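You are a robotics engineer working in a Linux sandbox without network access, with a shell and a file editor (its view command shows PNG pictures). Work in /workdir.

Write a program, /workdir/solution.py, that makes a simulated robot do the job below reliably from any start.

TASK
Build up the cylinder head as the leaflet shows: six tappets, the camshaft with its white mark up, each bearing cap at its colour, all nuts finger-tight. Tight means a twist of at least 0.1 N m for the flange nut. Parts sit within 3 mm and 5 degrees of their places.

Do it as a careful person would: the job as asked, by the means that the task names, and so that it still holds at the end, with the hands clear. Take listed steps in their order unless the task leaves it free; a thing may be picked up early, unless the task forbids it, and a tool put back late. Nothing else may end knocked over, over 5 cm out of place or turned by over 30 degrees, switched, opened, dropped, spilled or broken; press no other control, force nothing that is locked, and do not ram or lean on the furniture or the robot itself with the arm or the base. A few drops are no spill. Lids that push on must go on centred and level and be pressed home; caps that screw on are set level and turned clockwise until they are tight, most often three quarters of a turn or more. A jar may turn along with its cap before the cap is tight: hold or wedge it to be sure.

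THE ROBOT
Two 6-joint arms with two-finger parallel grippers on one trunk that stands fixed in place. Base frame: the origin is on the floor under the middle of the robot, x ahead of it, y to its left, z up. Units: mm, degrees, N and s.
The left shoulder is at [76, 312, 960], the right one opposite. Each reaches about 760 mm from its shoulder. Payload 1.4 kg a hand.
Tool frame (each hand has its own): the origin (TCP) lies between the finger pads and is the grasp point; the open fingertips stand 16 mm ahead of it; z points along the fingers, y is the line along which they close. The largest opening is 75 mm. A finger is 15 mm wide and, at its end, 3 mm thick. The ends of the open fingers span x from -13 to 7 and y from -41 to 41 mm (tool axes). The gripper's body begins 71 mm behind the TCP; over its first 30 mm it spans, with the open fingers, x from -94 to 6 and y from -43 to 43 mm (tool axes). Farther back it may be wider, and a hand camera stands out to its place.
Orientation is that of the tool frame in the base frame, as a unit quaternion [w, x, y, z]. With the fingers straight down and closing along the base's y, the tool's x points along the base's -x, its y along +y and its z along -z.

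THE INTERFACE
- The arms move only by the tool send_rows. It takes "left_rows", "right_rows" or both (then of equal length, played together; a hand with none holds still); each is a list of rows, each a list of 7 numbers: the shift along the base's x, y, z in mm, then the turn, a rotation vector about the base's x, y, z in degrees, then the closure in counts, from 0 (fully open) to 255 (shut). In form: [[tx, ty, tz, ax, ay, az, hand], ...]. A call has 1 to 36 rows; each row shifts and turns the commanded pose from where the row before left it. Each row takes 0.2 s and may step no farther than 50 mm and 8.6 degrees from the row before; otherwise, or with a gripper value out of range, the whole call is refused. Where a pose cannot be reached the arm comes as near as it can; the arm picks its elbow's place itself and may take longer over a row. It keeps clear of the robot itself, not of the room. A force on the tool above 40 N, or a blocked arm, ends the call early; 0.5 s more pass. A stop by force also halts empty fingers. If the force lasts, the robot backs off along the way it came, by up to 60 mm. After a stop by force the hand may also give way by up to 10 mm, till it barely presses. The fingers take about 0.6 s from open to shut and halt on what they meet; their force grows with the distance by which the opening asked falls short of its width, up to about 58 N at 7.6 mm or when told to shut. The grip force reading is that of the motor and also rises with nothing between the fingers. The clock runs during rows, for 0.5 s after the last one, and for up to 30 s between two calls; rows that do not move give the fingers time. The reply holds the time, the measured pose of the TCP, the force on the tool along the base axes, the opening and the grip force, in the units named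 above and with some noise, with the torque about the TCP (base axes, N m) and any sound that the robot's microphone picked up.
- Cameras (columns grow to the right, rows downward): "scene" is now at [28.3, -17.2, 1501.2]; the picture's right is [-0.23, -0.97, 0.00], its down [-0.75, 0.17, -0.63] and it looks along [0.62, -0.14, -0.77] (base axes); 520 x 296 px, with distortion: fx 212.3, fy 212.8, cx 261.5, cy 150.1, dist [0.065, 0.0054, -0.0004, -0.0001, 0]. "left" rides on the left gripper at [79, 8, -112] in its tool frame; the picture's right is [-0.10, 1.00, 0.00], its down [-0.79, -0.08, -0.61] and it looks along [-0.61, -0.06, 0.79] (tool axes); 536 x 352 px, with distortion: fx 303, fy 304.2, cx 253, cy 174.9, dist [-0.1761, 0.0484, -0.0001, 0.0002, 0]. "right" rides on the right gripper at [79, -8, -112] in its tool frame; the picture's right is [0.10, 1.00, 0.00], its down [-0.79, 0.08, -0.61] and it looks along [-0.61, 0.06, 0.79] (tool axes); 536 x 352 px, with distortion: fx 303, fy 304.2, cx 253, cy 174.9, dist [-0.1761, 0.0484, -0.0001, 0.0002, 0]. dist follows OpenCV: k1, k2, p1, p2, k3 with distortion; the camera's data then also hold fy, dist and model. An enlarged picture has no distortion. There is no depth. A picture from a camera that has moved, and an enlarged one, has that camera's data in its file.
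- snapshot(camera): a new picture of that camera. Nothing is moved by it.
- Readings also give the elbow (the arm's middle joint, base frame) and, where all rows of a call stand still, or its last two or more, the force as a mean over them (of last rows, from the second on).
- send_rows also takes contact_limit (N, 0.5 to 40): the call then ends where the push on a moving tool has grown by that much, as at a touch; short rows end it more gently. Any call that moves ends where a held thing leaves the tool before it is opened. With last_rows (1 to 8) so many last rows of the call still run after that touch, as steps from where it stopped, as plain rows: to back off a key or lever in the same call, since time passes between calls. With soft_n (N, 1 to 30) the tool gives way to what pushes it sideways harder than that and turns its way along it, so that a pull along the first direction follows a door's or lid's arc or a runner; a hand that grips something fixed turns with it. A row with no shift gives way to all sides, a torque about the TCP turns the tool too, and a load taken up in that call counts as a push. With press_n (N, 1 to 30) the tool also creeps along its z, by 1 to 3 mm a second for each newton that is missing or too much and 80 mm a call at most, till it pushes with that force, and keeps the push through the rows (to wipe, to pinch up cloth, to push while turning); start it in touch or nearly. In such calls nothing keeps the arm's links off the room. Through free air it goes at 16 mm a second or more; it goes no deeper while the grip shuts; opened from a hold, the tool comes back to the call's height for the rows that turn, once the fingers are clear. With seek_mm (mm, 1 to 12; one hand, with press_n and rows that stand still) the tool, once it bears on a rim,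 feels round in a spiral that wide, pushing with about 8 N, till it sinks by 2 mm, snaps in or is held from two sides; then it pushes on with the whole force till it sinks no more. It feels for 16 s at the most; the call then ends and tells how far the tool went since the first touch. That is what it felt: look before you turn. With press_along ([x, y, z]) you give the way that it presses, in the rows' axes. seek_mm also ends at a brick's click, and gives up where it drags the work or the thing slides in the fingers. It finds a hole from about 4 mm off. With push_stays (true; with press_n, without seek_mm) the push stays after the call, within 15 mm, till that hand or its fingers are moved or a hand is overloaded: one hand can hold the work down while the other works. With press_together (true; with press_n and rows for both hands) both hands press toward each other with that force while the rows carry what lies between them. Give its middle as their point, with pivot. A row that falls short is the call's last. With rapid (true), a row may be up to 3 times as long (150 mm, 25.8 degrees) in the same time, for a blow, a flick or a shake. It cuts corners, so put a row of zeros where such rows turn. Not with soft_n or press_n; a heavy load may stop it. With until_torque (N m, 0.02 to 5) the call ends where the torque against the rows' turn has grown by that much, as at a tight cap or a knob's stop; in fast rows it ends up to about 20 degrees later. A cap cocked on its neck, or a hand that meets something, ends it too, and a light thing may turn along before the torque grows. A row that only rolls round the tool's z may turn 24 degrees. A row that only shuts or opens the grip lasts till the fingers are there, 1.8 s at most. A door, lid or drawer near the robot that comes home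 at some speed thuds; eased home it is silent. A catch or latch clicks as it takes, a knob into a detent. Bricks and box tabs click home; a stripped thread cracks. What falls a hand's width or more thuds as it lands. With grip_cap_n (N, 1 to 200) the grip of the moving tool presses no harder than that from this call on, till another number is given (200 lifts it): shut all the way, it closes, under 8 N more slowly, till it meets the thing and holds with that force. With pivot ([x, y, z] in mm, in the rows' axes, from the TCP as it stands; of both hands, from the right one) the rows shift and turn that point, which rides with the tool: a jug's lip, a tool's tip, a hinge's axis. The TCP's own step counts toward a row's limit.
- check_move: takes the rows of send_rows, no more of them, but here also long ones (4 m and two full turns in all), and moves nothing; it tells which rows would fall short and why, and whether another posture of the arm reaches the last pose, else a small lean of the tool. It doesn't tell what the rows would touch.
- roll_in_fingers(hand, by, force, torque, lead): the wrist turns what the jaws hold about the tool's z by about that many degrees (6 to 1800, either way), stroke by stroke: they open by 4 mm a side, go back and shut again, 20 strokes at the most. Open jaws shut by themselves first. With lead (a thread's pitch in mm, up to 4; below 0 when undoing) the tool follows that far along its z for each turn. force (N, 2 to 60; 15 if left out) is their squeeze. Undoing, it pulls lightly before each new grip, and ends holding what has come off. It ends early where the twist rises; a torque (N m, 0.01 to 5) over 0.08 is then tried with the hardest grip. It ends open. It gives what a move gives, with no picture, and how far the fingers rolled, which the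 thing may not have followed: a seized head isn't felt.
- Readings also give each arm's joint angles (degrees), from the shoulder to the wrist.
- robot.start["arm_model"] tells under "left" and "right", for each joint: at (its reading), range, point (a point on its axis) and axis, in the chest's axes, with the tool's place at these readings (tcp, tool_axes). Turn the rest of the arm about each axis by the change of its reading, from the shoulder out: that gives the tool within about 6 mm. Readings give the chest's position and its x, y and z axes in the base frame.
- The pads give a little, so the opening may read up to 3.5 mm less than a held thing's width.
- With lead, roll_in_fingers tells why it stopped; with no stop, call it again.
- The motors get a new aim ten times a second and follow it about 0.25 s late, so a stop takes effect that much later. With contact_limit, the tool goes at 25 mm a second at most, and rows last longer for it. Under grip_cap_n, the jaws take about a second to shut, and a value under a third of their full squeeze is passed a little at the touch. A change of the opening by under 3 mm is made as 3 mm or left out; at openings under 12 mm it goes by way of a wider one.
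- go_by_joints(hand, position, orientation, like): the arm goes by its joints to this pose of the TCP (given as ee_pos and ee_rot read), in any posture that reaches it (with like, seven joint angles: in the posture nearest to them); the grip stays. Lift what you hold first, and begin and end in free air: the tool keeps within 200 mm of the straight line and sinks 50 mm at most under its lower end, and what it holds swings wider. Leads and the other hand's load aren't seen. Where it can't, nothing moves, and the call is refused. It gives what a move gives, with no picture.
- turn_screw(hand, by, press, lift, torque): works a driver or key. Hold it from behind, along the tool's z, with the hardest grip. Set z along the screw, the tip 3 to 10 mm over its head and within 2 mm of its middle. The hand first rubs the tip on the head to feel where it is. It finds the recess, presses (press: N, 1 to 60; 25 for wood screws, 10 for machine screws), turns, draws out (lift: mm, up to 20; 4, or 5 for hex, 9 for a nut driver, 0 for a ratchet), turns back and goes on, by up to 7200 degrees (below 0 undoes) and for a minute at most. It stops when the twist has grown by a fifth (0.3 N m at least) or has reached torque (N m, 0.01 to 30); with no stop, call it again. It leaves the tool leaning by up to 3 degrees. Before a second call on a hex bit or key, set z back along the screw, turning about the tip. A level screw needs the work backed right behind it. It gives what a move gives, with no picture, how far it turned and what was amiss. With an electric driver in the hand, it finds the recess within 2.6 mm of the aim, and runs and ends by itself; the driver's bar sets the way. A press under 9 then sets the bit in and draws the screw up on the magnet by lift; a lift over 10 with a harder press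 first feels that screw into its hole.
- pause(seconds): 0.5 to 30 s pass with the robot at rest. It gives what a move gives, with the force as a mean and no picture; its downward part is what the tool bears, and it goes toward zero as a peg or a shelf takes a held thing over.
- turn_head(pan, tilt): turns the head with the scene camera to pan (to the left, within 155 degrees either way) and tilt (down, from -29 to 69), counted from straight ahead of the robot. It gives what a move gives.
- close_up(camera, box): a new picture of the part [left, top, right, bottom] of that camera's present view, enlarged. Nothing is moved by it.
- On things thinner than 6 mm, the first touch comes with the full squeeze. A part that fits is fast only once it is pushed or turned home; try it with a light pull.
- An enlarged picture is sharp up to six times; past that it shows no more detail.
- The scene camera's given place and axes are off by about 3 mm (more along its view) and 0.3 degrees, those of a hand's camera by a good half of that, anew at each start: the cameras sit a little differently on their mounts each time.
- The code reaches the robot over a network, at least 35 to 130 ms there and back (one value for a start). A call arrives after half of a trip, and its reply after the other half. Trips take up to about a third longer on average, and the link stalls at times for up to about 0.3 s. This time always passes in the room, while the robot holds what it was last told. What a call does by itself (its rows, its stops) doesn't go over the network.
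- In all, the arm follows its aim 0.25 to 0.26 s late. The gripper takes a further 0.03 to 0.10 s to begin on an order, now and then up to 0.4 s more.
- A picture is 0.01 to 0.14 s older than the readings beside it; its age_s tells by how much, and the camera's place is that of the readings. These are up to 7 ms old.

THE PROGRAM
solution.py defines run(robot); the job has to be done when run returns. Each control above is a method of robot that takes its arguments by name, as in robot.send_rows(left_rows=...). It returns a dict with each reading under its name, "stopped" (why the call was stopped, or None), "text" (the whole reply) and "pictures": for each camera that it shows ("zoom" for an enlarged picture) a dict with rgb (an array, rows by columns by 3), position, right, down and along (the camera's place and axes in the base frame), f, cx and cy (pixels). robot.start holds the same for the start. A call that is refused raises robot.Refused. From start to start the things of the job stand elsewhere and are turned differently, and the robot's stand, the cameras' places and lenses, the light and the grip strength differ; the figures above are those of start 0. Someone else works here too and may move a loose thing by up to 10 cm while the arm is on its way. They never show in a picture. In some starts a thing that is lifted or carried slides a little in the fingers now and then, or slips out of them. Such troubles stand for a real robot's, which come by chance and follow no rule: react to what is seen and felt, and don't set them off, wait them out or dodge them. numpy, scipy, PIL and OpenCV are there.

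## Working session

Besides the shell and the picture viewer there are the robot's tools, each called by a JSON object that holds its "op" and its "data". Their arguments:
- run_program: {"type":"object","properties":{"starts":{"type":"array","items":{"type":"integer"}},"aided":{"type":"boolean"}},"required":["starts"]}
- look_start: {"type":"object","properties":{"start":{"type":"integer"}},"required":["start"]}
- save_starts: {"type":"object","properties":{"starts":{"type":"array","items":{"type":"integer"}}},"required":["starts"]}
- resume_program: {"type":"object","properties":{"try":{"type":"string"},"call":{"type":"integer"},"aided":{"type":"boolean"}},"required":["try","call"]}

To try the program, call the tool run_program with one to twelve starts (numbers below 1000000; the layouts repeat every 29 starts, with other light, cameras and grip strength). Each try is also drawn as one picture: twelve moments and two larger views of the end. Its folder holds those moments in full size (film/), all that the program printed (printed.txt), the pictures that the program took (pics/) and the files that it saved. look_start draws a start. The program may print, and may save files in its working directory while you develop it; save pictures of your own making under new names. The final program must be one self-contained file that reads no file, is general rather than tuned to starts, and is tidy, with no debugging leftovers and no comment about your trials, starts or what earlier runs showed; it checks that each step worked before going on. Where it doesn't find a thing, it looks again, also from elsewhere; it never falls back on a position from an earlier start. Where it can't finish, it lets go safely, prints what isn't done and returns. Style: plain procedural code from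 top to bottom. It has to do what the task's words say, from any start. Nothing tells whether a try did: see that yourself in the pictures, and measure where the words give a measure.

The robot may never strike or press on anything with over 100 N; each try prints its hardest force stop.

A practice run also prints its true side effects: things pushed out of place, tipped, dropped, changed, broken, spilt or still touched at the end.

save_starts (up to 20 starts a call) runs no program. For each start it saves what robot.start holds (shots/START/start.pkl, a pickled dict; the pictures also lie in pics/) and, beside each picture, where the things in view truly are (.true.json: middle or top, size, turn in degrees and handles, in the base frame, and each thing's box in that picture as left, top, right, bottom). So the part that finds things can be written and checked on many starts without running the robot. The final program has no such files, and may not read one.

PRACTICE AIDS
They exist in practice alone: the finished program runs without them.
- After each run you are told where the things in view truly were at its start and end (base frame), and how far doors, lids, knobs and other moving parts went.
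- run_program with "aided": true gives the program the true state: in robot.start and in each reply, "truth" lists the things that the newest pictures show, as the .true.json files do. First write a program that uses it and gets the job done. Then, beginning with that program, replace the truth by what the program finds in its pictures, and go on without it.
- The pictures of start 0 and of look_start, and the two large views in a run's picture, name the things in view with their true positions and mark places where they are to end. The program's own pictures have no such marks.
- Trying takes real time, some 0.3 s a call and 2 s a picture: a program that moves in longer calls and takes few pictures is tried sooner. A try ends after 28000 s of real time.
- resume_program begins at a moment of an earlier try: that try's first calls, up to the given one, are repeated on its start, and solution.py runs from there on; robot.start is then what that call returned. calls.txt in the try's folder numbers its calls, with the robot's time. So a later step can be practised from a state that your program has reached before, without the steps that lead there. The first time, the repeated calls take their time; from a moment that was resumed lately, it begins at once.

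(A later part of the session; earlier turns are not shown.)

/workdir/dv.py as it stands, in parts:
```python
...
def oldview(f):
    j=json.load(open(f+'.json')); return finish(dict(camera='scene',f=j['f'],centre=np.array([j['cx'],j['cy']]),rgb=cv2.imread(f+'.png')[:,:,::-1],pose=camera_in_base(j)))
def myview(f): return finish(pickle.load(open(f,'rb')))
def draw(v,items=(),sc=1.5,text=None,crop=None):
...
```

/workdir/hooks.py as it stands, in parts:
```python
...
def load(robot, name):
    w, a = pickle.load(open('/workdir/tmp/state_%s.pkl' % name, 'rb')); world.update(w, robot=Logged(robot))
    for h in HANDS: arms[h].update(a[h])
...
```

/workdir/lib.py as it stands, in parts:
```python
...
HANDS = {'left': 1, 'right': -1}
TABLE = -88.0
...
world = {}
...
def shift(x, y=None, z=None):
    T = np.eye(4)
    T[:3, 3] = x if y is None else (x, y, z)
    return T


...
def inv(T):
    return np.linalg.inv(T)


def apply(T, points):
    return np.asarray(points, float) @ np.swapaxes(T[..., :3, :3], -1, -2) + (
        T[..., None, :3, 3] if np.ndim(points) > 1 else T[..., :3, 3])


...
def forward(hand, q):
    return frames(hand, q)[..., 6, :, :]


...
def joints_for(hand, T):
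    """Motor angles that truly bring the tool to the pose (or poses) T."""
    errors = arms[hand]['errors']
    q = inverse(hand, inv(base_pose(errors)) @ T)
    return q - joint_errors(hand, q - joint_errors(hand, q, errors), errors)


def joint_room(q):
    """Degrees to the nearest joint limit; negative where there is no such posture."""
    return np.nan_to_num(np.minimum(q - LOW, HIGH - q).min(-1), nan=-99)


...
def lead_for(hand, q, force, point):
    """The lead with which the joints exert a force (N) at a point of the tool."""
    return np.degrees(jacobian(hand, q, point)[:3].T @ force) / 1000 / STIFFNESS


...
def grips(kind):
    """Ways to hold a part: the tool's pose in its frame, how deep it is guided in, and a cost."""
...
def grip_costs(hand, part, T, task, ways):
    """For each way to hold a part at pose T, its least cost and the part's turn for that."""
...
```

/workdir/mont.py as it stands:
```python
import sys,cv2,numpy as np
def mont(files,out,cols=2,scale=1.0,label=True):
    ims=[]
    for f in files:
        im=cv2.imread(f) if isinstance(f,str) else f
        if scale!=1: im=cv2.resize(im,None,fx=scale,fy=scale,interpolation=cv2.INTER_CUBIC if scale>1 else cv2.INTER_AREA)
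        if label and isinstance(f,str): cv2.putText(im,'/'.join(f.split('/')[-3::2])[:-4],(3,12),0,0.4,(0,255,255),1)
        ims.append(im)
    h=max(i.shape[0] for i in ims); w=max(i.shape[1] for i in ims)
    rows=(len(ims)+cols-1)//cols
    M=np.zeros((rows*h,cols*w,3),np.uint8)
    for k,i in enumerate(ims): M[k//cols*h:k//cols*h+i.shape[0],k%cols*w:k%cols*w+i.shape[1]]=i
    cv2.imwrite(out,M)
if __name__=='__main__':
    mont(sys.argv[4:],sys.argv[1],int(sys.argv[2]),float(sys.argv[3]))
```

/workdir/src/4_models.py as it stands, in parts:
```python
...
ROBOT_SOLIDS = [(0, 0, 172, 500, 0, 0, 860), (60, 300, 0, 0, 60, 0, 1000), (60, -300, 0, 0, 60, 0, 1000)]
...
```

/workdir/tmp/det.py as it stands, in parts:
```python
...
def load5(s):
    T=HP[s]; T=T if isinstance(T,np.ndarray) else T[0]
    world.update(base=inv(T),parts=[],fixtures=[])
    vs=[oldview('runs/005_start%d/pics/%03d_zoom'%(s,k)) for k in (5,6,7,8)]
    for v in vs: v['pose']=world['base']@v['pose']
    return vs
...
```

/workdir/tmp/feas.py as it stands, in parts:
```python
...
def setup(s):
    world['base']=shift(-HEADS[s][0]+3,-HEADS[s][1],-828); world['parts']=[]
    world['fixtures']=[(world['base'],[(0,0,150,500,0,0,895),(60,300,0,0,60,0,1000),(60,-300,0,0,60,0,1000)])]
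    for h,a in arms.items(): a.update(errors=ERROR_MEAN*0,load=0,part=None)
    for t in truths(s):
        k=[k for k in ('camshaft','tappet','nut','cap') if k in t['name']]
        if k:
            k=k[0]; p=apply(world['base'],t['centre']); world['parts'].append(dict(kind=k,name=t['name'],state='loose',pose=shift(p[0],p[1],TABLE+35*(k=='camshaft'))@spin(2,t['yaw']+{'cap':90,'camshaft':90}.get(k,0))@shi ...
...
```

```bash
cd /workdir; cat tmp/det.py; cat tmp/a.py; cat dig.py lg.py ed.py py tmp/v.py
```

```text
from dv import *
import time,sys
HP=pickle.load(open('tmp/heads.pkl','rb'))
def load5(s):
    T=HP[s]; T=T if isinstance(T,np.ndarray) else T[0]
    world.update(base=inv(T),parts=[],fixtures=[])
    vs=[oldview('runs/005_start%d/pics/%03d_zoom'%(s,k)) for k in (5,6,7,8)]
    for v in vs: v['pose']=world['base']@v['pose']
    return vs
def tr(s): return [(t['name'],apply(world['base'],t['centre']),t['yaw']) for t in truths(s)]
from tmp.det import *
LF={0:(142.5,33,3),1:(161,17,1),2:(125,16,-4.4),3:(190,-100,6),4:(183,-60,-7),5:(156,101,9.3),6:(166,-101,9),7:(168,-82,-1),8:(158,45,1.6),9:(196,116,4.6),10:(172,-7,-7),11:(191,-79,1.3)}
rows=[];t0=time.time()
for s in range(12):
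    vs=load5(s); TT=tr(s); L=shift(*LF[s][:2],TABLE)@spin(2,LF[s][2])
    for k,v in enumerate(vs):
        v=without_head(v); blot(v,apply(L,LEAFLET*(1,1.02,1)-(4,0,0)))
        for sc,name,Ts in hints(v):
            kind=KINDS[kind_of(name)]; w=25 if name=='camshaft' else 5
            fits=[fit([v],kind['model'],T,spread(w,w,.5,.3,.3,kind['askew'] or .01),T0,(3,2,1.3,1)) for T in Ts for T0 in likely_places(v,kind['model'],T,w,2)]
            if not fits: continue
            T,_,sup=max(fits,key=lambda f:f[2]); c=apply(T,(0,14*(name=='camshaft'),0))
            n,p,y=min([t for t in TT if 'cradle' not in t[0]],key=lambda t:np.linalg.norm(t[1][:2]-c[:2])); d=np.linalg.norm(p[:2]-c[:2])
            good=d<15 and kind_of(name) in n and name.split()[0] in n
            rows.append((name,good,sc,sup,d,s,k,c[:2].round(),n if d<40 else '',wrap(heading(T)-y-90,360 if name=='camshaft' else 180)))
print(time.time()-t0); pickle.dump(rows,open('tmp/rows.pkl','wb'))
for name in ('tappet','nut','red cap','yellow cap','blue cap','camshaft'):
    G=np.array([r[2:5]+r[-1:] for r in rows if r[0]==name and r[1]]); B=[r for r in rows if r[0]==name and not r[1]]
    print(name,len(G),'score',np.percentile(G[:,0],(0,5,50)),'sup',np.percentile(G[:,1],(0,5,50)),'d',G[:,2].max().round(1),'yaw',np.abs(G[:,3]).max().round(),'bad',len(B))
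    for r in sorted(B,key=lambda r:-r[2]*r[3])[:5]: print('    %.2f %.2f'%r[2:4],r[5:9])
import sys,glob,re
for run in sorted(glob.glob('runs/%s*'%sys.argv[1])):
    print('#',run); line=''; ins=[]
    def flush():
        global line,ins
        if ins: line+=' | nut z '+' '.join(ins) if len(ins)>1 else ' | '+ins[0]
        if line: print(re.sub(r'\s+',' ',line).replace('[ ','[').replace('np.float64',''))
        line='';ins=[]
    nut=False
    for l in open(run+'/say.txt'):
        w=l.split(); 
        if len(w)<2 or not l.startswith('['): continue
        k=w[1]
        if k in('route','stroke_for'): flush(); nut=k=='stroke_for'; line=w[0]+' '+' '.join(w[3:]).replace(' via None','')
        elif k=='attitude_for': line+=' >az%s s%s '%(w[3],w[5])
        elif k=='land': line+='L'
        elif k=='work_in': line+='w'
        elif k=='inspect':
            v=[float(x) for x in re.findall(r'-?\d+\.?\d*(?:e-?\d+)?',l.split('inspect')[1])]
            ins.append('%.1f'%v[2] if nut else ' '.join('%.1f'%x for x in v[:6]))
        elif k in('TROUBLE','NOTE'): line+=' !!'+w[0]+' '.join(w[2:])[:110]
    flush()
import sys,glob,re
run=glob.glob('runs/%s*'%sys.argv[1])[0]; a,b=int(sys.argv[2]),int(sys.argv[3]); calls=len(sys.argv)>4
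for l in open(run+'/log.txt'):
    m=re.match(r'\[?(\d+)',l)
    if m and a<=int(m.group(1))<=b and 'close_up' not in l and (calls or l[0]=='['):
        print(re.sub(r'\s+',' ',l).replace('[ ','[').replace('send_rows ','').replace("'",'').replace(', ',' ').replace('look_at_',''))
import re
def sub(f,a,b):
    f='/workdir/'+f; s=open(f).read(); assert s.count(a)==1,(f,a,s.count(a)); open(f,'w').write(s.replace(a,b))
def func(f,name,new):
    f='/workdir/'+f; s=open(f).read(); i=s.index('def %s('%name); m=re.compile(r'\n\n\n(?=\S)|\n*\Z').search(s,i)
    open(f,'w').write(s[:i]+new.strip('\n')+s[m.start():] if new else s[:i]+s[m.end():])
#!/bin/bash
# ./py script.py [args]: runs with /workdir on the path, output trimmed
cd /workdir; PYTHONPATH=$PYTHONPATH:/workdir python3 "$@" 2>&1 | cut -c1-260 | head -${N:-70}
from dv import *
import sys
run=glob.glob('runs/%s*'%sys.argv[1])[0]; ns=[int(a) for a in sys.argv[3:]]; cols=int(sys.argv[2])
have=sorted(int(f[-8:-4]) for f in glob.glob(run+'/my/*.pkl'))
ns=[min(have,key=lambda k:abs(k-n)) for n in ns]
mont([draw(myview(run+"/my/%04d.pkl"%n),(),min(1.3,3/cols),n) for n in ns],'tmp/a.png',cols)
```

View /workdir/start0/pics/000_scene.png

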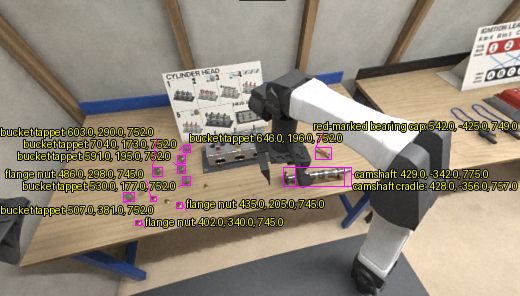

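```bash
cd /workdir && cat dv.py; ls runs | tail -8; ls runs/005_start0/pics | head -40
```

```text
import sys; sys.path.insert(0,'/workdir')
import lib; from lib import *
import json,pickle,glob
from mont import mont
np.set_printoptions(precision=2,suppress=True,linewidth=200)
def finish(v):
    v['rgb']=np.asarray(v['rgb'],'f4')/255; v['smooth']=cv2.GaussianBlur(np.sqrt(v['rgb']),(0,0),.7); H,W=v['rgb'].shape[:2]
    v['barred']=np.unpackbits(v['barred'])[:H*W].reshape(H,W) if 'barred' in v else np.zeros((H,W),'u1'); return v
def oldview(f):
    j=json.load(open(f+'.json')); return finish(dict(camera='scene',f=j['f'],centre=np.array([j['cx'],j['cy']]),rgb=cv2.imread(f+'.png')[:,:,::-1],pose=camera_in_base(j)))
def myview(f): return finish(pickle.load(open(f,'rb')))
def draw(v,items=(),sc=1.5,text=None,crop=None):
    im=cv2.resize((v['rgb'][:,:,::-1]*255).astype('u1'),None,fx=sc,fy=sc,interpolation=cv2.INTER_CUBIC); pts=[]
    for k,(model,T) in enumerate(items):
        uv=outline_in(v,model,T)[1] if callable(model) else project(v,apply(T,model)); pts.append(uv)
        for u in uv: cv2.circle(im,tuple(np.clip((u+.5)*sc*16-8,-1e6,1e6).astype(int)),14,[(0,255,0),(255,0,255),(0,0,255),(255,255,0)][k%4],-1,cv2.LINE_AA,4)
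    if crop: im=cv2.getRectSubPix(im,crop,tuple(((pts[0].max(0)+pts[0].min(0))/2*sc).astype(float)))
    if v['camera']!='scene': im=im[::-1,::-1].copy()
    if text is not None: cv2.putText(im,str(text),(4,16),0,.5,(0,255,255),1)
    return im
def truths(s):
    T={}
    for c in ['scene','left','right']:
        for t in json.load(open(f'/workdir/shots/{s%29}/pics/000_{c}.true.json'))['things']: T[(t['name'],tuple(t['centre']))]=t
    return list(T.values())
def bundle(items,make,g,doubt,stages=((2.5,1.5),(1.5,1),(1,),(1,),(1,)),reg=.05,fixed=()):
    """items: list of [views,start,T]; make(g,item)->model. Refines the params g."""
    keys=[k for k in g if k not in fixed]
    for blurs in stages:
        N=np.eye(len(keys))*reg; rhs=np.zeros(len(keys)); sups=[]
        for it in items:
            model=make(g,it); it[2],cov,sup=fit(it[0],model,it[1],doubt,it[2],blurs); T=it[2]; sups.append(sup); A=[];B=[];b=[];blur=blurs[-1]
            for v in it[0]:
                M=inv(v['pose'])@T; eye=inv(M)[:3,3]; E=model(eye); pts,uv,n=outline_in(v,model,T)
                if len(pts)<4: continue
                idx=np.abs(E[None,:,:3]-pts[:,None]).sum(2).argmin(1); dP=[]
                for k in keys:
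                    E2=make({**g,k:g[k]+1e-4},it)(eye); dP.append((E2[idx,:3]-pts)/1e-4 if len(E2)==len(E) else 0*pts)
                off,w=edges_near(v,uv,n,int(2*blur+1.5)); vo=w*np.exp(-.5*(off/blur)**2); r=off[np.arange(len(off)),vo.argmax(1)]; sw=np.sqrt(vo.max(1))[:,None]/blur
                seen=apply(M,pts); sl=np.c_[n,-(n*seen[:,:2]).sum(1)/seen[:,2]]*v['f']/seen[:,2:]@M[:3,:3]
                A.append(np.c_[sl,np.radians(np.cross(pts,sl))]*sw); B.append(np.einsum('kij,ij->ik',np.clip(dP,-50,50),sl)*sw); b.append(r*sw[:,0])
            if not A: continue
            L=np.linalg.cholesky(inv(doubt)).T
            A=np.vstack(A+[L]);B=np.vstack(B+[np.zeros((6,len(keys)))]);b=np.concatenate(b+[-L@six(inv(it[1])@T)]); Q=np.linalg.qr(A)[0]; B=B-Q@(Q.T@B); N+=B.T@B; rhs+=B.T@b
        for k,x in zip(keys,np.linalg.solve(N,rhs)): g[k]+=x
    print({k:round(float(x),2) for k,x in g.items()},'support',np.round(sups,2))
    return g
world.update(parts=[],fixtures=[])
def view7(n):
    v=pickle.load(open('/workdir/runs/007_start16/my/%03d.pkl'%n,'rb'))
    return finish(dict(camera=v['cam'],f=v['f'],centre=np.array([v['cx'],v['cy']]),rgb=v['rgb'],pose=camera_in_base(v),n=n))
022_start2
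023_start3
024_start3
025_start3
026_start11
026_start2
026_start3
026_start5
000_left.json
000_left.png
000_right.json
000_right.png
000_scene.json
000_scene.png
003_scene.json
003_scene.png
004_zoom.json
004_zoom.png
005_zoom.json
005_zoom.png
006_zoom.json
006_zoom.png
007_zoom.json
007_zoom.png
008_zoom.json
008_zoom.png
```

View /workdir/runs/005_start2/pics/004_zoom.png

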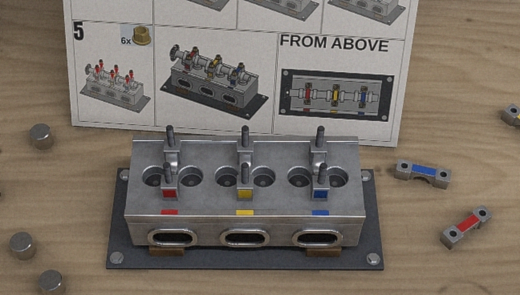

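```bash
cd /workdir && ./py dig.py 026 | grep -n -i -E "^#|camshaft" | cut -c1-250; grep -n "blocked" runs/026_start*/log.txt | cut -c1-420 | head
```

```text
1:# runs/026_start11
9:[311] camshaft [-187. -241.] -> [0. 0.] right az 82 tilt 20 >az0 s4 LwwLwwLww !![416]the camshaft does not go in !![427]no camshaft is in sight
15:# runs/026_start2
22:[207] camshaft [-213. -245.] -> [0. 0.] left az -97 tilt 30 >az0 s4 LwwLw | -0.3 0.5 26.2 -0.0 0.8 -0.2
31:# runs/026_start3
41:[235] camshaft [-116. -204.] -> [0. 0.] left az -97 tilt 30 !![249]the left arm was stopped: stopped in row 6 (left hand): the arm was blocked; the commanded pose is now the mea
42:[261] camshaft [-120. -196.] -> [0. 0.] left az -96 tilt 30 !![270]the left arm was stopped: stopped in row 6 (left hand): the arm was blocked; the commanded pose is now the mea
51:# runs/026_start5
runs/026_start3/log.txt:396:249 send_rows {'left_rows': 6} t 469.3 ([395.2, -163.7, 804.3], [0.0, 0.4, -4.3], [-0.07, 0.0, 0.01], 21.9, 53.0) ['stops so far: 1', 'stopped in row 6 (left hand): the arm was blocked; the commanded pose is now the measured one']
runs/026_start3/log.txt:397:[249] TROUBLE the left arm was stopped: stopped in row 6 (left hand): the arm was blocked; the commanded pose is now the measured one
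runs/026_start3/log.txt:423:270 send_rows {'left_rows': 6} t 502.5 ([393.6, -157.7, 808.7], [0.4, -0.6, -3.2], [-0.16, -0.07, 0.0], 21.7, 53.2) ['stops so far: 2', 'stopped in row 6 (left hand): the arm was blocked; the commanded pose is now the measured one']
runs/026_start3/log.txt:424:[270] TROUBLE the left arm was stopped: stopped in row 6 (left hand): the arm was blocked; the commanded pose is now the measured one
```

```bash
cd /workdir && ./py lg.py 026_start3 235 256 c | cut -c1-200; tail -3 runs/026_start3/calls.txt | cut -c1-200; sed -n '249p;250p' runs/026_start3/calls.txt | cut -c1-600
```

```text
[235] inspect [0.45 -100.12 -10.4 0.46 -0.28 -0. ] 
[235] route ===== camshaft [-116. -204.] -> [0. 0.] left az -97 tilt 30 via None 
236 {right_rows: 2} t 440.7 ([530.4 -106.8 930.2] [0.9 1.1 -1.7] [-0.03 -0.05 -0.04] 31.5 0.0) [] 
237 {right_rows: 15} t 444.2 ([227.2 -500.8 1025.3] [2.2 -2.8 1.4] [0.04 -0.03 0.03] 31.5 0.1) [] 
238 {left_rows: 30} t 451.1 ([403.4 -170.0 827.1] [-0.4 0.8 1.9] [0.04 -0.02 -0.03] 55.5 0.1) [] 
[240] look_at 0.57 [-119.86 -207.65 -54.01 -0.3 -0.31 -0.93] 
241 {left_rows: 7} t 453.8 ([403.0 -173.1 799.0] [0.4 -0.3 2.1] [0.04 0.03 -0.07] 55.5 0.0) [] 
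[243] look_at 0.54 [-121.18 -208.86 -54.25 -0.49 0.21 -0.97] 
244 {left_rows: 17} t 458.5 ([400.1 -170.4 792.4] [0.9 -0.2 -0.2] [0.05 -0.02 -0.02] 55.5 0.0) [] 
245 {left_rows: 5} t 460.1 ([400.5 -170.3 792.1] [-1.4 0.3 -0.7] [0.0 0.02 -0.03] 55.5 0.1) [] 
246 {left_rows: 17} t 464.0 ([400.2 -170.4 792.2] [0.1 -0.9 1.3] [0.01 0.02 -0.03] 55.5 0.0) [] 
247 {left_rows: 5} t 465.6 ([400.7 -171.4 792.9] [0.4 -0.9 -0.4] [-0.06 0.03 0.0] 55.5 0.1) [] 
[247] settle 0.85 [-121.9 -164.52 -47.05] 
248 {left_rows: 1 grip_cap_n: 200} t 467.0 ([400.5 -171.5 792.9] [1.3 -2.6 0.1] [0.15 0.0 -0.06] 21.9 53.2) [] 
[248] set_fingers 21.9 
249 {left_rows: 6} t 469.3 ([395.2 -163.7 804.3] [0.0 0.4 -4.3] [-0.07 0.0 0.01] 21.9 53.0) [stops so far: 1 stopped in row 6 (left hand): the arm was blocked; the commanded pose is now the measured o
[249] TROUBLE the left arm was stopped: stopped in row 6 (left hand): the arm was blocked; the commanded pose is now the measured one 
250 {left_rows: 3} t 470.7 ([397.9 -166.1 804.4] [-1.8 1.8 -0.9] [0.04 0.02 0.01] 39.7 0.0) [stops so far: 1] 
251 {left_rows: 5} t 472.3 ([406.1 -172.9 887.4] [0.4 -1.6 -2.4] [-0.05 -0.05 0.07] 39.7 0.1) [stops so far: 1] 
252 {left_rows: 2} t 473.3 ([416.3 -185.6 951.5] [-4.0 6.2 0.4] [-0.04 -0.04 0.01] 39.7 0.2) [stops so far: 1] 
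253 {left_rows: 24} t 478.7 ([233.6 489.9 1031.5] [2.6 1.4 1.2] [0.01 -0.01 0.08] 39.7 0.2) [stops so far: 1] 
254 go_by_joints {hand: left position: [230.0 500.0 1020.0] like: [-43.063199613778956 5.095881924320244 0.0 90.15111536111877 84.75300271456098 90.0 -43.063199613778956] orientation: [3.9649892965280
255 {right_rows: 5} t 481.0 ([217.5 -490.0 1068.5] [0.3 -0.8 0.9] [0.03 0.02 0.02] 31.5 0.0) [stops so far: 1] 
256 {right_rows: 3} t 482.2 ([237.3 -503.0 1007.8] [-0.7 -0.4 0.8] [-0.02 0.07 -0.02] 31.5 0.0) [stops so far: 1] 
588 1322.7 s send_rows
589 1327.1 s send_rows
590 1327.2 s close_up
249 469.3 s send_rows
250 470.7 s send_rows
```

```bash
cd /workdir && cat > tmp/b.py <<'E'
from dv import *
HP=pickle.load(open('tmp/heads.pkl','rb'))
print(type(HP),len(HP))
print(open('tmp/r.py').read())
E
./py tmp/b.py
```

```text
<class 'dict'> 12
from tmp.feas import *
for s in map(int,sys.argv[1:]):
    setup(s); t0=time.time(); out=''
    world['fixtures']=[(world['base'],[(0,0,172,500,0,0,860),(60,300,0,0,60,0,1000),(60,-300,0,0,60,0,1000)])]
    for kind,places in (('tappet',[(0,y) for y in BORES]),('camshaft',[(0,0)]),('cap',[(0,80),(0,0),(0,-80)]),('nut',[(x,y) for y in (80,0,-80) for x in (24,-24)])):
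      out+=' '+kind[:3]+':'
      for pl in places:
        m=shift(*pl,KINDS[kind]['mouth']); o=' '
        for k in range(2):
          ps=[p for p in world['parts'] if p['kind']==kind and p['state']=='loose']
          if not ps: o+='none'; break
          try: p,h,turn,g,spot=route(ps,m)
          except Trouble as e: o+='FAIL%s'%[(*apply(inv(world['base']),p['pose'][:3,3])[:2].round().tolist(),round(heading(p['pose']))) for p in ps]; break
          o+='%s%d'%(h[0],tilt_of(g))
          if spot is None: p.update(state='fitted',pose=shift(*pl,KINDS[kind]['seat']),place=pl); break
          p.update(pose=spot,moved=True)
        if kind=='nut' and p['state']=='fitted':
            try: r=stroke_for(p); o+='/%d'%(r[2]-r[3])
            except Trouble as e: o+='/FAIL'
        out+=o
    print(s,out,'%.0fs'%(time.time()-t0),flush=True)
```

```bash
cd /workdir && cat tmp/feas.py; cat > tmp/b.py <<'E'
from tmp.feas import *
def sag(h,T,at):
    q=joints_for(h,T)
    if joint_room(q)<0: return np.nan
    return np.linalg.norm(forward(h,q+lead_for(h,q,(0,0,9.81*.8),at))[:3,3]-forward(h,q)[:3,3])
for s in range(29):
    setup(s); world['fixtures']=[(world['base'],ROBOT_SOLIDS)]
    ps=[p for p in world['parts'] if p['kind']=='camshaft']
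    if not ps: print(s,'none'); continue
    p=ps[0]; ways=grips('camshaft'); m=shift(0,0,33); out=''
    for h in HANDS:
        c=grip_costs(h,p,m,'fit',ways)[0]+grip_costs(h,p,p['pose'],'take',ways)[0]
        ok=np.flatnonzero(np.isfinite(c))
        if not len(ok): out+=' | %s -'%h; continue
        S=np.array([[sag(h,T@ways[k][0],apply(inv(ways[k][0]),(0,20,0))) for T in (p['pose'],m)] for k in ok])
        a=c[ok].argmin(); b=S.max(1).argmin()
        out+=' | %s best c%.0f sag %s least c%.0f sag %s'%(h,c[ok][a],S[a].round(),c[ok][b],S[b].round())
    print(s,inv(world['base'])[:2,3].round(),out)
E
./py tmp/b.py
```

```text
from dv import *
import time,sys
HEADS=[(636,-50),(537,-103),(480,0),(528,-5),(528,45),(572,-5),(578,5),(525,-105),(470,-50),(480,-50),(480,0),(480,-160),(525,3),(478,-50),(472,-48),(575,-50),(475,-50),(525,-97),(478,0),(528,-50),(430,-103),(530,100),(522,5),(523,-100),(478,-50),(478,-47),(525,-100),(527,57),(480,-155)]
def setup(s):
    world['base']=shift(-HEADS[s][0]+3,-HEADS[s][1],-828); world['parts']=[]
    world['fixtures']=[(world['base'],[(0,0,150,500,0,0,895),(60,300,0,0,60,0,1000),(60,-300,0,0,60,0,1000)])]
    for h,a in arms.items(): a.update(errors=ERROR_MEAN*0,load=0,part=None)
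    for t in truths(s):
        k=[k for k in ('camshaft','tappet','nut','cap') if k in t['name']]
        if k:
            k=k[0]; p=apply(world['base'],t['centre']); world['parts'].append(dict(kind=k,name=t['name'],state='loose',pose=shift(p[0],p[1],TABLE+35*(k=='camshaft'))@spin(2,t['yaw']+{'cap':90,'camshaft':90}.get(k,0))@shift(0,-14*(k=='camshaft'),0)))
def tilt_of(T): return round(np.degrees(np.arctan2(-T[2,0],-T[2,2])))
if __name__=='__main__':
  for s in (2,3,5,0,11,21):
    setup(s); part=dict(kind='tappet'); G=grips('tappet'); print('start',s,HEADS[s]); t0=time.time()
    for h in HANDS:
        out=[]
        for y in BORES:
            c,T=grip_costs(h,part,shift(0,y,0),False); k=c.argmin()
            out.append('%4.1f az%4d t%3d s%2d'%(c[k],heading(T[k]),tilt_of(G[k][0]),G[k][1]) if c[k]<99 else ' '*20)
        print(' ',h[0],' | '.join(out))
  print(time.time()-t0,len(finger_points(26,2)),len(finger_points(26,6)),len(BODY))
0 [633. -50.]  | left - | right best c11 sag [57. 82.] least c11 sag [50. 73.]
1 [ 534. -103.]  | left best c11 sag [86. 66.] least c11 sag [86. 66.] | right best c6 sag [23. 43.] least c10 sag [12. 38.]
2 [477.   0.]  | left best c4 sag [48. 36.] least c12 sag [44. 39.] | right best c6 sag [18. 41.] least c11 sag [18. 38.]
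3 [525.  -5.]  | left best c5 sag [63. 58.] least c7 sag [57. 48.] | right best c5 sag [41. 55.] least c10 sag [27. 49.]
4 [525.  45.]  | left best c5 sag [55. 45.] least c5 sag [55. 45.] | right best c7 sag [45. 65.] least c10 sag [38. 57.]
5 [569.  -5.]  | left best c5 sag [59. 61.] least c9 sag [50. 55.] | right best c6 sag [51. 68.] least c10 sag [35. 60.]
6 [575.   5.]  | left best c5 sag [57. 61.] least c8 sag [49. 55.] | right best c7 sag [43. 69.] least c17 sag [30. 65.]
7 [ 522. -105.]  | left best c12 sag [99. 90.] least c12 sag [99. 90.] | right best c5 sag [24. 42.] least c6 sag [14. 33.]
8 [467. -50.]  | left best c6 sag [65. 45.] least c6 sag [65. 45.] | right best c5 sag [12. 32.] least c9 sag [12. 29.]
9 [477. -50.]  | left best c5 sag [60. 45.] least c5 sag [55. 47.] | right best c5 sag [14. 33.] least c7 sag [ 9. 32.]
10 [477.   0.]  | left best c4 sag [48. 36.] least c9 sag [42. 39.] | right best c5 sag [27. 43.] least c10 sag [23. 38.]
11 [ 477. -160.]  | left - | right best c5 sag [13. 28.] least c8 sag [ 8. 24.]
12 [522.   3.]  | left best c10 sag [96. 84.] least c10 sag [96. 84.] | right best c6 sag [41. 56.] least c11 sag [40. 49.]
13 [475. -50.]  | left best c4 sag [53. 47.] least c9 sag [47. 49.] | right best c4 sag [15. 33.] least c7 sag [10. 32.]
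14 [469. -48.]  | left best c16 sag [101.  81.] least c16 sag [101.  81.] | right best c4 sag [14. 33.] least c9 sag [14. 29.]
15 [572. -50.]  | left best c8 sag [91. 87.] least c9 sag [82. 81.] | right best c6 sag [39. 58.] least c9 sag [29. 57.]
16 [472. -50.]  | left best c5 sag [47. 39.] least c8 sag [42. 41.] | right best c5 sag [15. 33.] least c10 sag [11. 29.]
17 [522. -97.]  | left best c8 sag [80. 84.] least c14 sag [79. 56.] | right best c5 sag [25. 42.] least c7 sag [15. 34.]
18 [475.   0.]  | left best c6 sag [70. 50.] least c10 sag [65. 68.] | right best c5 sag [25. 43.] least c9 sag [25. 38.]
19 [525. -50.]  | left best c8 sag [75. 66.] least c12 sag [71. 56.] | right best c5 sag [25. 44.] least c8 sag [14. 40.]
20 [ 427. -103.]  | left best c18 sag [84. 62.] least c18 sag [84. 62.] | right best c6 sag [ 6. 23.] least c9 sag [ 7. 22.]
21 [527. 100.]  | left best c6 sag [54. 43.] least c6 sag [49. 34.] | right best c12 sag [47. 76.] least c13 sag [49. 74.]
22 [519.   5.]  | left best c4 sag [53. 47.] least c8 sag [45. 42.] | right best c6 sag [37. 55.] least c10 sag [30. 49.]
23 [ 520. -100.]  | left best c7 sag [67. 60.] least c7 sag [67. 60.] | right best c7 sag [25. 42.] least c7 sag [16. 33.]
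24 [475. -50.]  | left best c9 sag [85. 58.] least c9 sag [85. 58.] | right best c6 sag [11. 33.] least c11 sag [10. 32.]
25 [475. -47.]  | left best c4 sag [50. 47.] least c4 sag [48. 39.] | right best c4 sag [27. 41.] least c10 sag [14. 32.]
26 [ 522. -100.]  | left best c13 sag [97. 90.] least c13 sag [97. 90.] | right best c5 sag [23. 42.] least c7 sag [13. 33.]
27 [524.  57.]  | left best c5 sag [64. 55.] least c12 sag [55. 50.] | right best c8 sag [40. 66.] least c19 sag [26. 60.]
28 [ 477. -155.]  | left best c10 sag [82. 69.] least c11 sag [78. 70.] | right best c5 sag [13. 28.] least c8 sag [ 7. 24.]
```

```bash
cd /workdir && cat > tmp/b.py <<'E'
from tmp.feas import *
P={}
for s in range(29):
    setup(s)
    for p in world['parts']: P.setdefault(p['kind'],[]).append(np.r_[p['pose'][:2,3],apply(inv(world['base']),p['pose'][:3,3])[:2]])
for k,v in P.items(): print(k,len(v),np.min(v,0).round(),np.max(v,0).round())
from tmp.det import *
ims=[]
for s in (0,4,8,11):
    vs=load5(s); v=oldview('runs/005_start%d/pics/003_scene'%s); v['pose']=world['base']@v['pose']
    box=np.array([(x,y,TABLE) for x in np.arange(-280,281,20) for y in (-560,560)]+[(x,y,TABLE) for y in np.arange(-560,561,20) for x in (-280,280)])
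    ims.append(draw(v,[(box,np.eye(4))],1.3,s))
mont(ims,'tmp/a.png',2)
for k in (5,6,7,8): v=oldview('runs/005_start0/pics/%03d_zoom'%k); print(v['f'],v['centre'],v['rgb'].shape)
E
./py tmp/b.py
```

```text
tappet 171 [-214.   37.  305.  -66.] [255. 473. 780. 474.]
camshaft 33 [-219. -331.  230. -392.] [-102. -145.  428. -165.]
cap 86 [-155. -458.  324. -551.] [ 207. -116.  758. -112.]
nut 174 [-246.  -36.  223.  -90.] [ 68. 479. 595. 470.]
789.5 [446.6 232.5] (295, 520, 3)
667.1 [445.  44.] (295, 520, 3)
789.5 [ 22.8 236.3] (295, 520, 3)
667.1 [23.7 44. ] (295, 520, 3)
```

View /workdir/tmp/a.png

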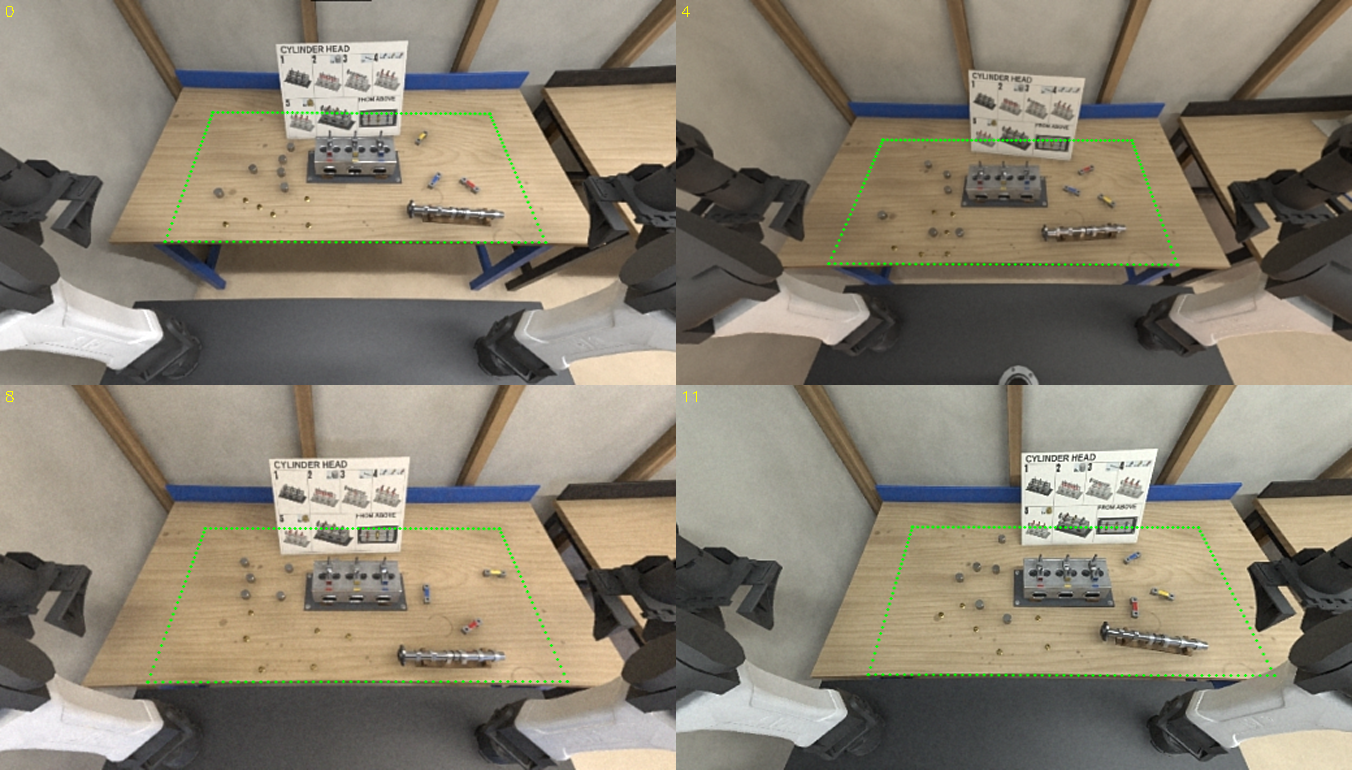

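```bash
cd /workdir && cat runs/02*/log.txt | grep -o "stopped in row[^']*" | sed 's/row [0-9]*//; s/(left hand)//; s/(right hand)//' | sort | uniq -c | cut -c1-260; ./py dig.py 026 | grep -E "^#|nut z|right [0-9]|left [0-9]|!!" | cut -c1-240
```

```text
      4 stopped in  : the arm was blocked; the commanded pose is now the measured one
     17 stopped in  : the held thing left the tool; the commanded pose is now the measured one
      7 stopped in  : the torque grew by the amount asked; the commanded pose is now the measured one
# runs/026_start11
[68] tappet [-74. 267.] -> [0. 20.] right az 160 tilt 0 >az90 s4 LwwLwwLww !![116]the tappet does not go in
[127] tappet [62. 221.] -> [0. 20.] left az -10 tilt 45 >az-90 s7 LwwLwwLww !![214]the tappet does not go in
[268] tappet [-162. -15.] -> [0. -60.] right az 80 tilt 0 >az90 s7 L !![291]no tappet is in sight !![301]no tappet is in sight | -0.1 -60.1 -11.2 1.2 0.4 0.0
[311] camshaft [-187. -241.] -> [0. 0.] right az 82 tilt 20 >az0 s4 LwwLwwLww !![416]the camshaft does not go in !![427]no camshaft is in sight
[514] blue cap [115. -254.] -> [0. -80.] right az -58 tilt 20 >az0 s22 L !![554]no hand can bring the nut to its place !![564]no hand can bring the nut to its place | 0.2 -79.5 26.7 -0.7 -0.7 0.2
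[596] right 10 ((82.5), (-37.5)) | nut z 50.7 50.8 49.7 48.5 47.3 45.9 45.1 44.8 44.5 44.1 43.9 43.9
# runs/026_start2
[388] left 20 ((-45.0), (-105.0)) !![468]the left arm was stopped: stopped in row 11 (left hand): the held thing left the tool; the commanded pose is n | nut z 51.4 50.6 49.9 48.4 47.2
[478] left 20 ((-45.0), (-105.0)) !![523]the left arm was stopped: stopped in row 5 (left hand): the held thing left the tool; the commanded pose is no !![524]again the left arm was stopped: stopped in row 5 (left hand): the held thing left
[557] left 20 ((22.5), (-97.5)) | nut z 49.8 50.9 49.4 48.3 47.1 45.8 45.0 44.8 44.6 43.9 43.8 43.6 43.6
# runs/026_start3
[21] tappet [81. 344.] -> [0. 100.] left az 0 tilt 45 !![31]the left arm was stopped: stopped in row 5 (left hand): the held thing left the tool; the commanded pose is no
[126] tappet [-126. 285.] -> [0. -20.] right az 60 tilt 45 !![136]the right arm was stopped: stopped in row 5 (right hand): the held thing left the tool; the commanded pose is 
[148] tappet [-126. 282.] -> [0. -20.] right az 60 tilt 45 !![155]the right arm was stopped: stopped in row 5 (right hand): the held thing left the tool; the commanded pose is 
[235] camshaft [-116. -204.] -> [0. 0.] left az -97 tilt 30 !![249]the left arm was stopped: stopped in row 6 (left hand): the arm was blocked; the commanded pose is now the mea
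[261] camshaft [-120. -196.] -> [0. 0.] left az -96 tilt 30 !![270]the left arm was stopped: stopped in row 6 (left hand): the arm was blocked; the commanded pose is now the mea
[398] left 38 ((35.0), (-85.0)) !![401]the nut is not to be seen in its place
[411] left 38 ((35.0), (-85.0)) !![466]the left arm was stopped: stopped in row 5 (left hand): the held thing left the tool; the commanded pose is no !![467]again the left arm was stopped: stopped in row 5 (left hand): the held thing left t
[507] left 30 ((25.0), (-95.0)) | nut z 50.3 51.6 50.1 49.0 47.5 46.2 45.2 44.7 44.6 44.4 44.0 43.8 44.0
# runs/026_start5
[46] tappet [-54. 292.] -> [0. 60.] left az 40 tilt 45 >az-40 s1 Lw !![72]the tappet is not to be seen in its place
[82] tappet [75. 247.] -> [0. 60.] left az -10 tilt 45 >az-40 s1 LwwLwwLww !![165]the tappet does not go in
```

```bash
cd /workdir && cat > tmp/b.py <<'E'
from dv import *
ims=[]
for r in (2,3,5,11):
    L=[]
    for f in sorted(glob.glob('runs/026_start%d/my/*.pkl'%r)):
        v=pickle.load(open(f,'rb'))
        if v['camera']=='scene' and v['f']>380 and v['n']>8: L.append((v['n'],round(v['f'])))
    print(r,L)
    for n,f in [L[0],L[-1]]: ims.append(draw(myview('runs/026_start%d/my/%04d.pkl'%(r,n)),(),.9,'%d %d'%(r,n)))
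mont(ims,'tmp/a.png',3)
E
./py tmp/b.py
```

```text
2 [(362, 1306), (477, 839), (531, 839), (654, 1306)]
3 [(41, 866), (147, 866), (166, 866), (260, 866), (281, 866), (375, 1032), (410, 866), (474, 866), (590, 1032)]
5 [(81, 889), (175, 889)]
11 [(126, 844), (224, 844), (300, 844), (310, 844), (426, 844), (436, 844), (554, 1222), (563, 844), (573, 844), (670, 1222)]
```

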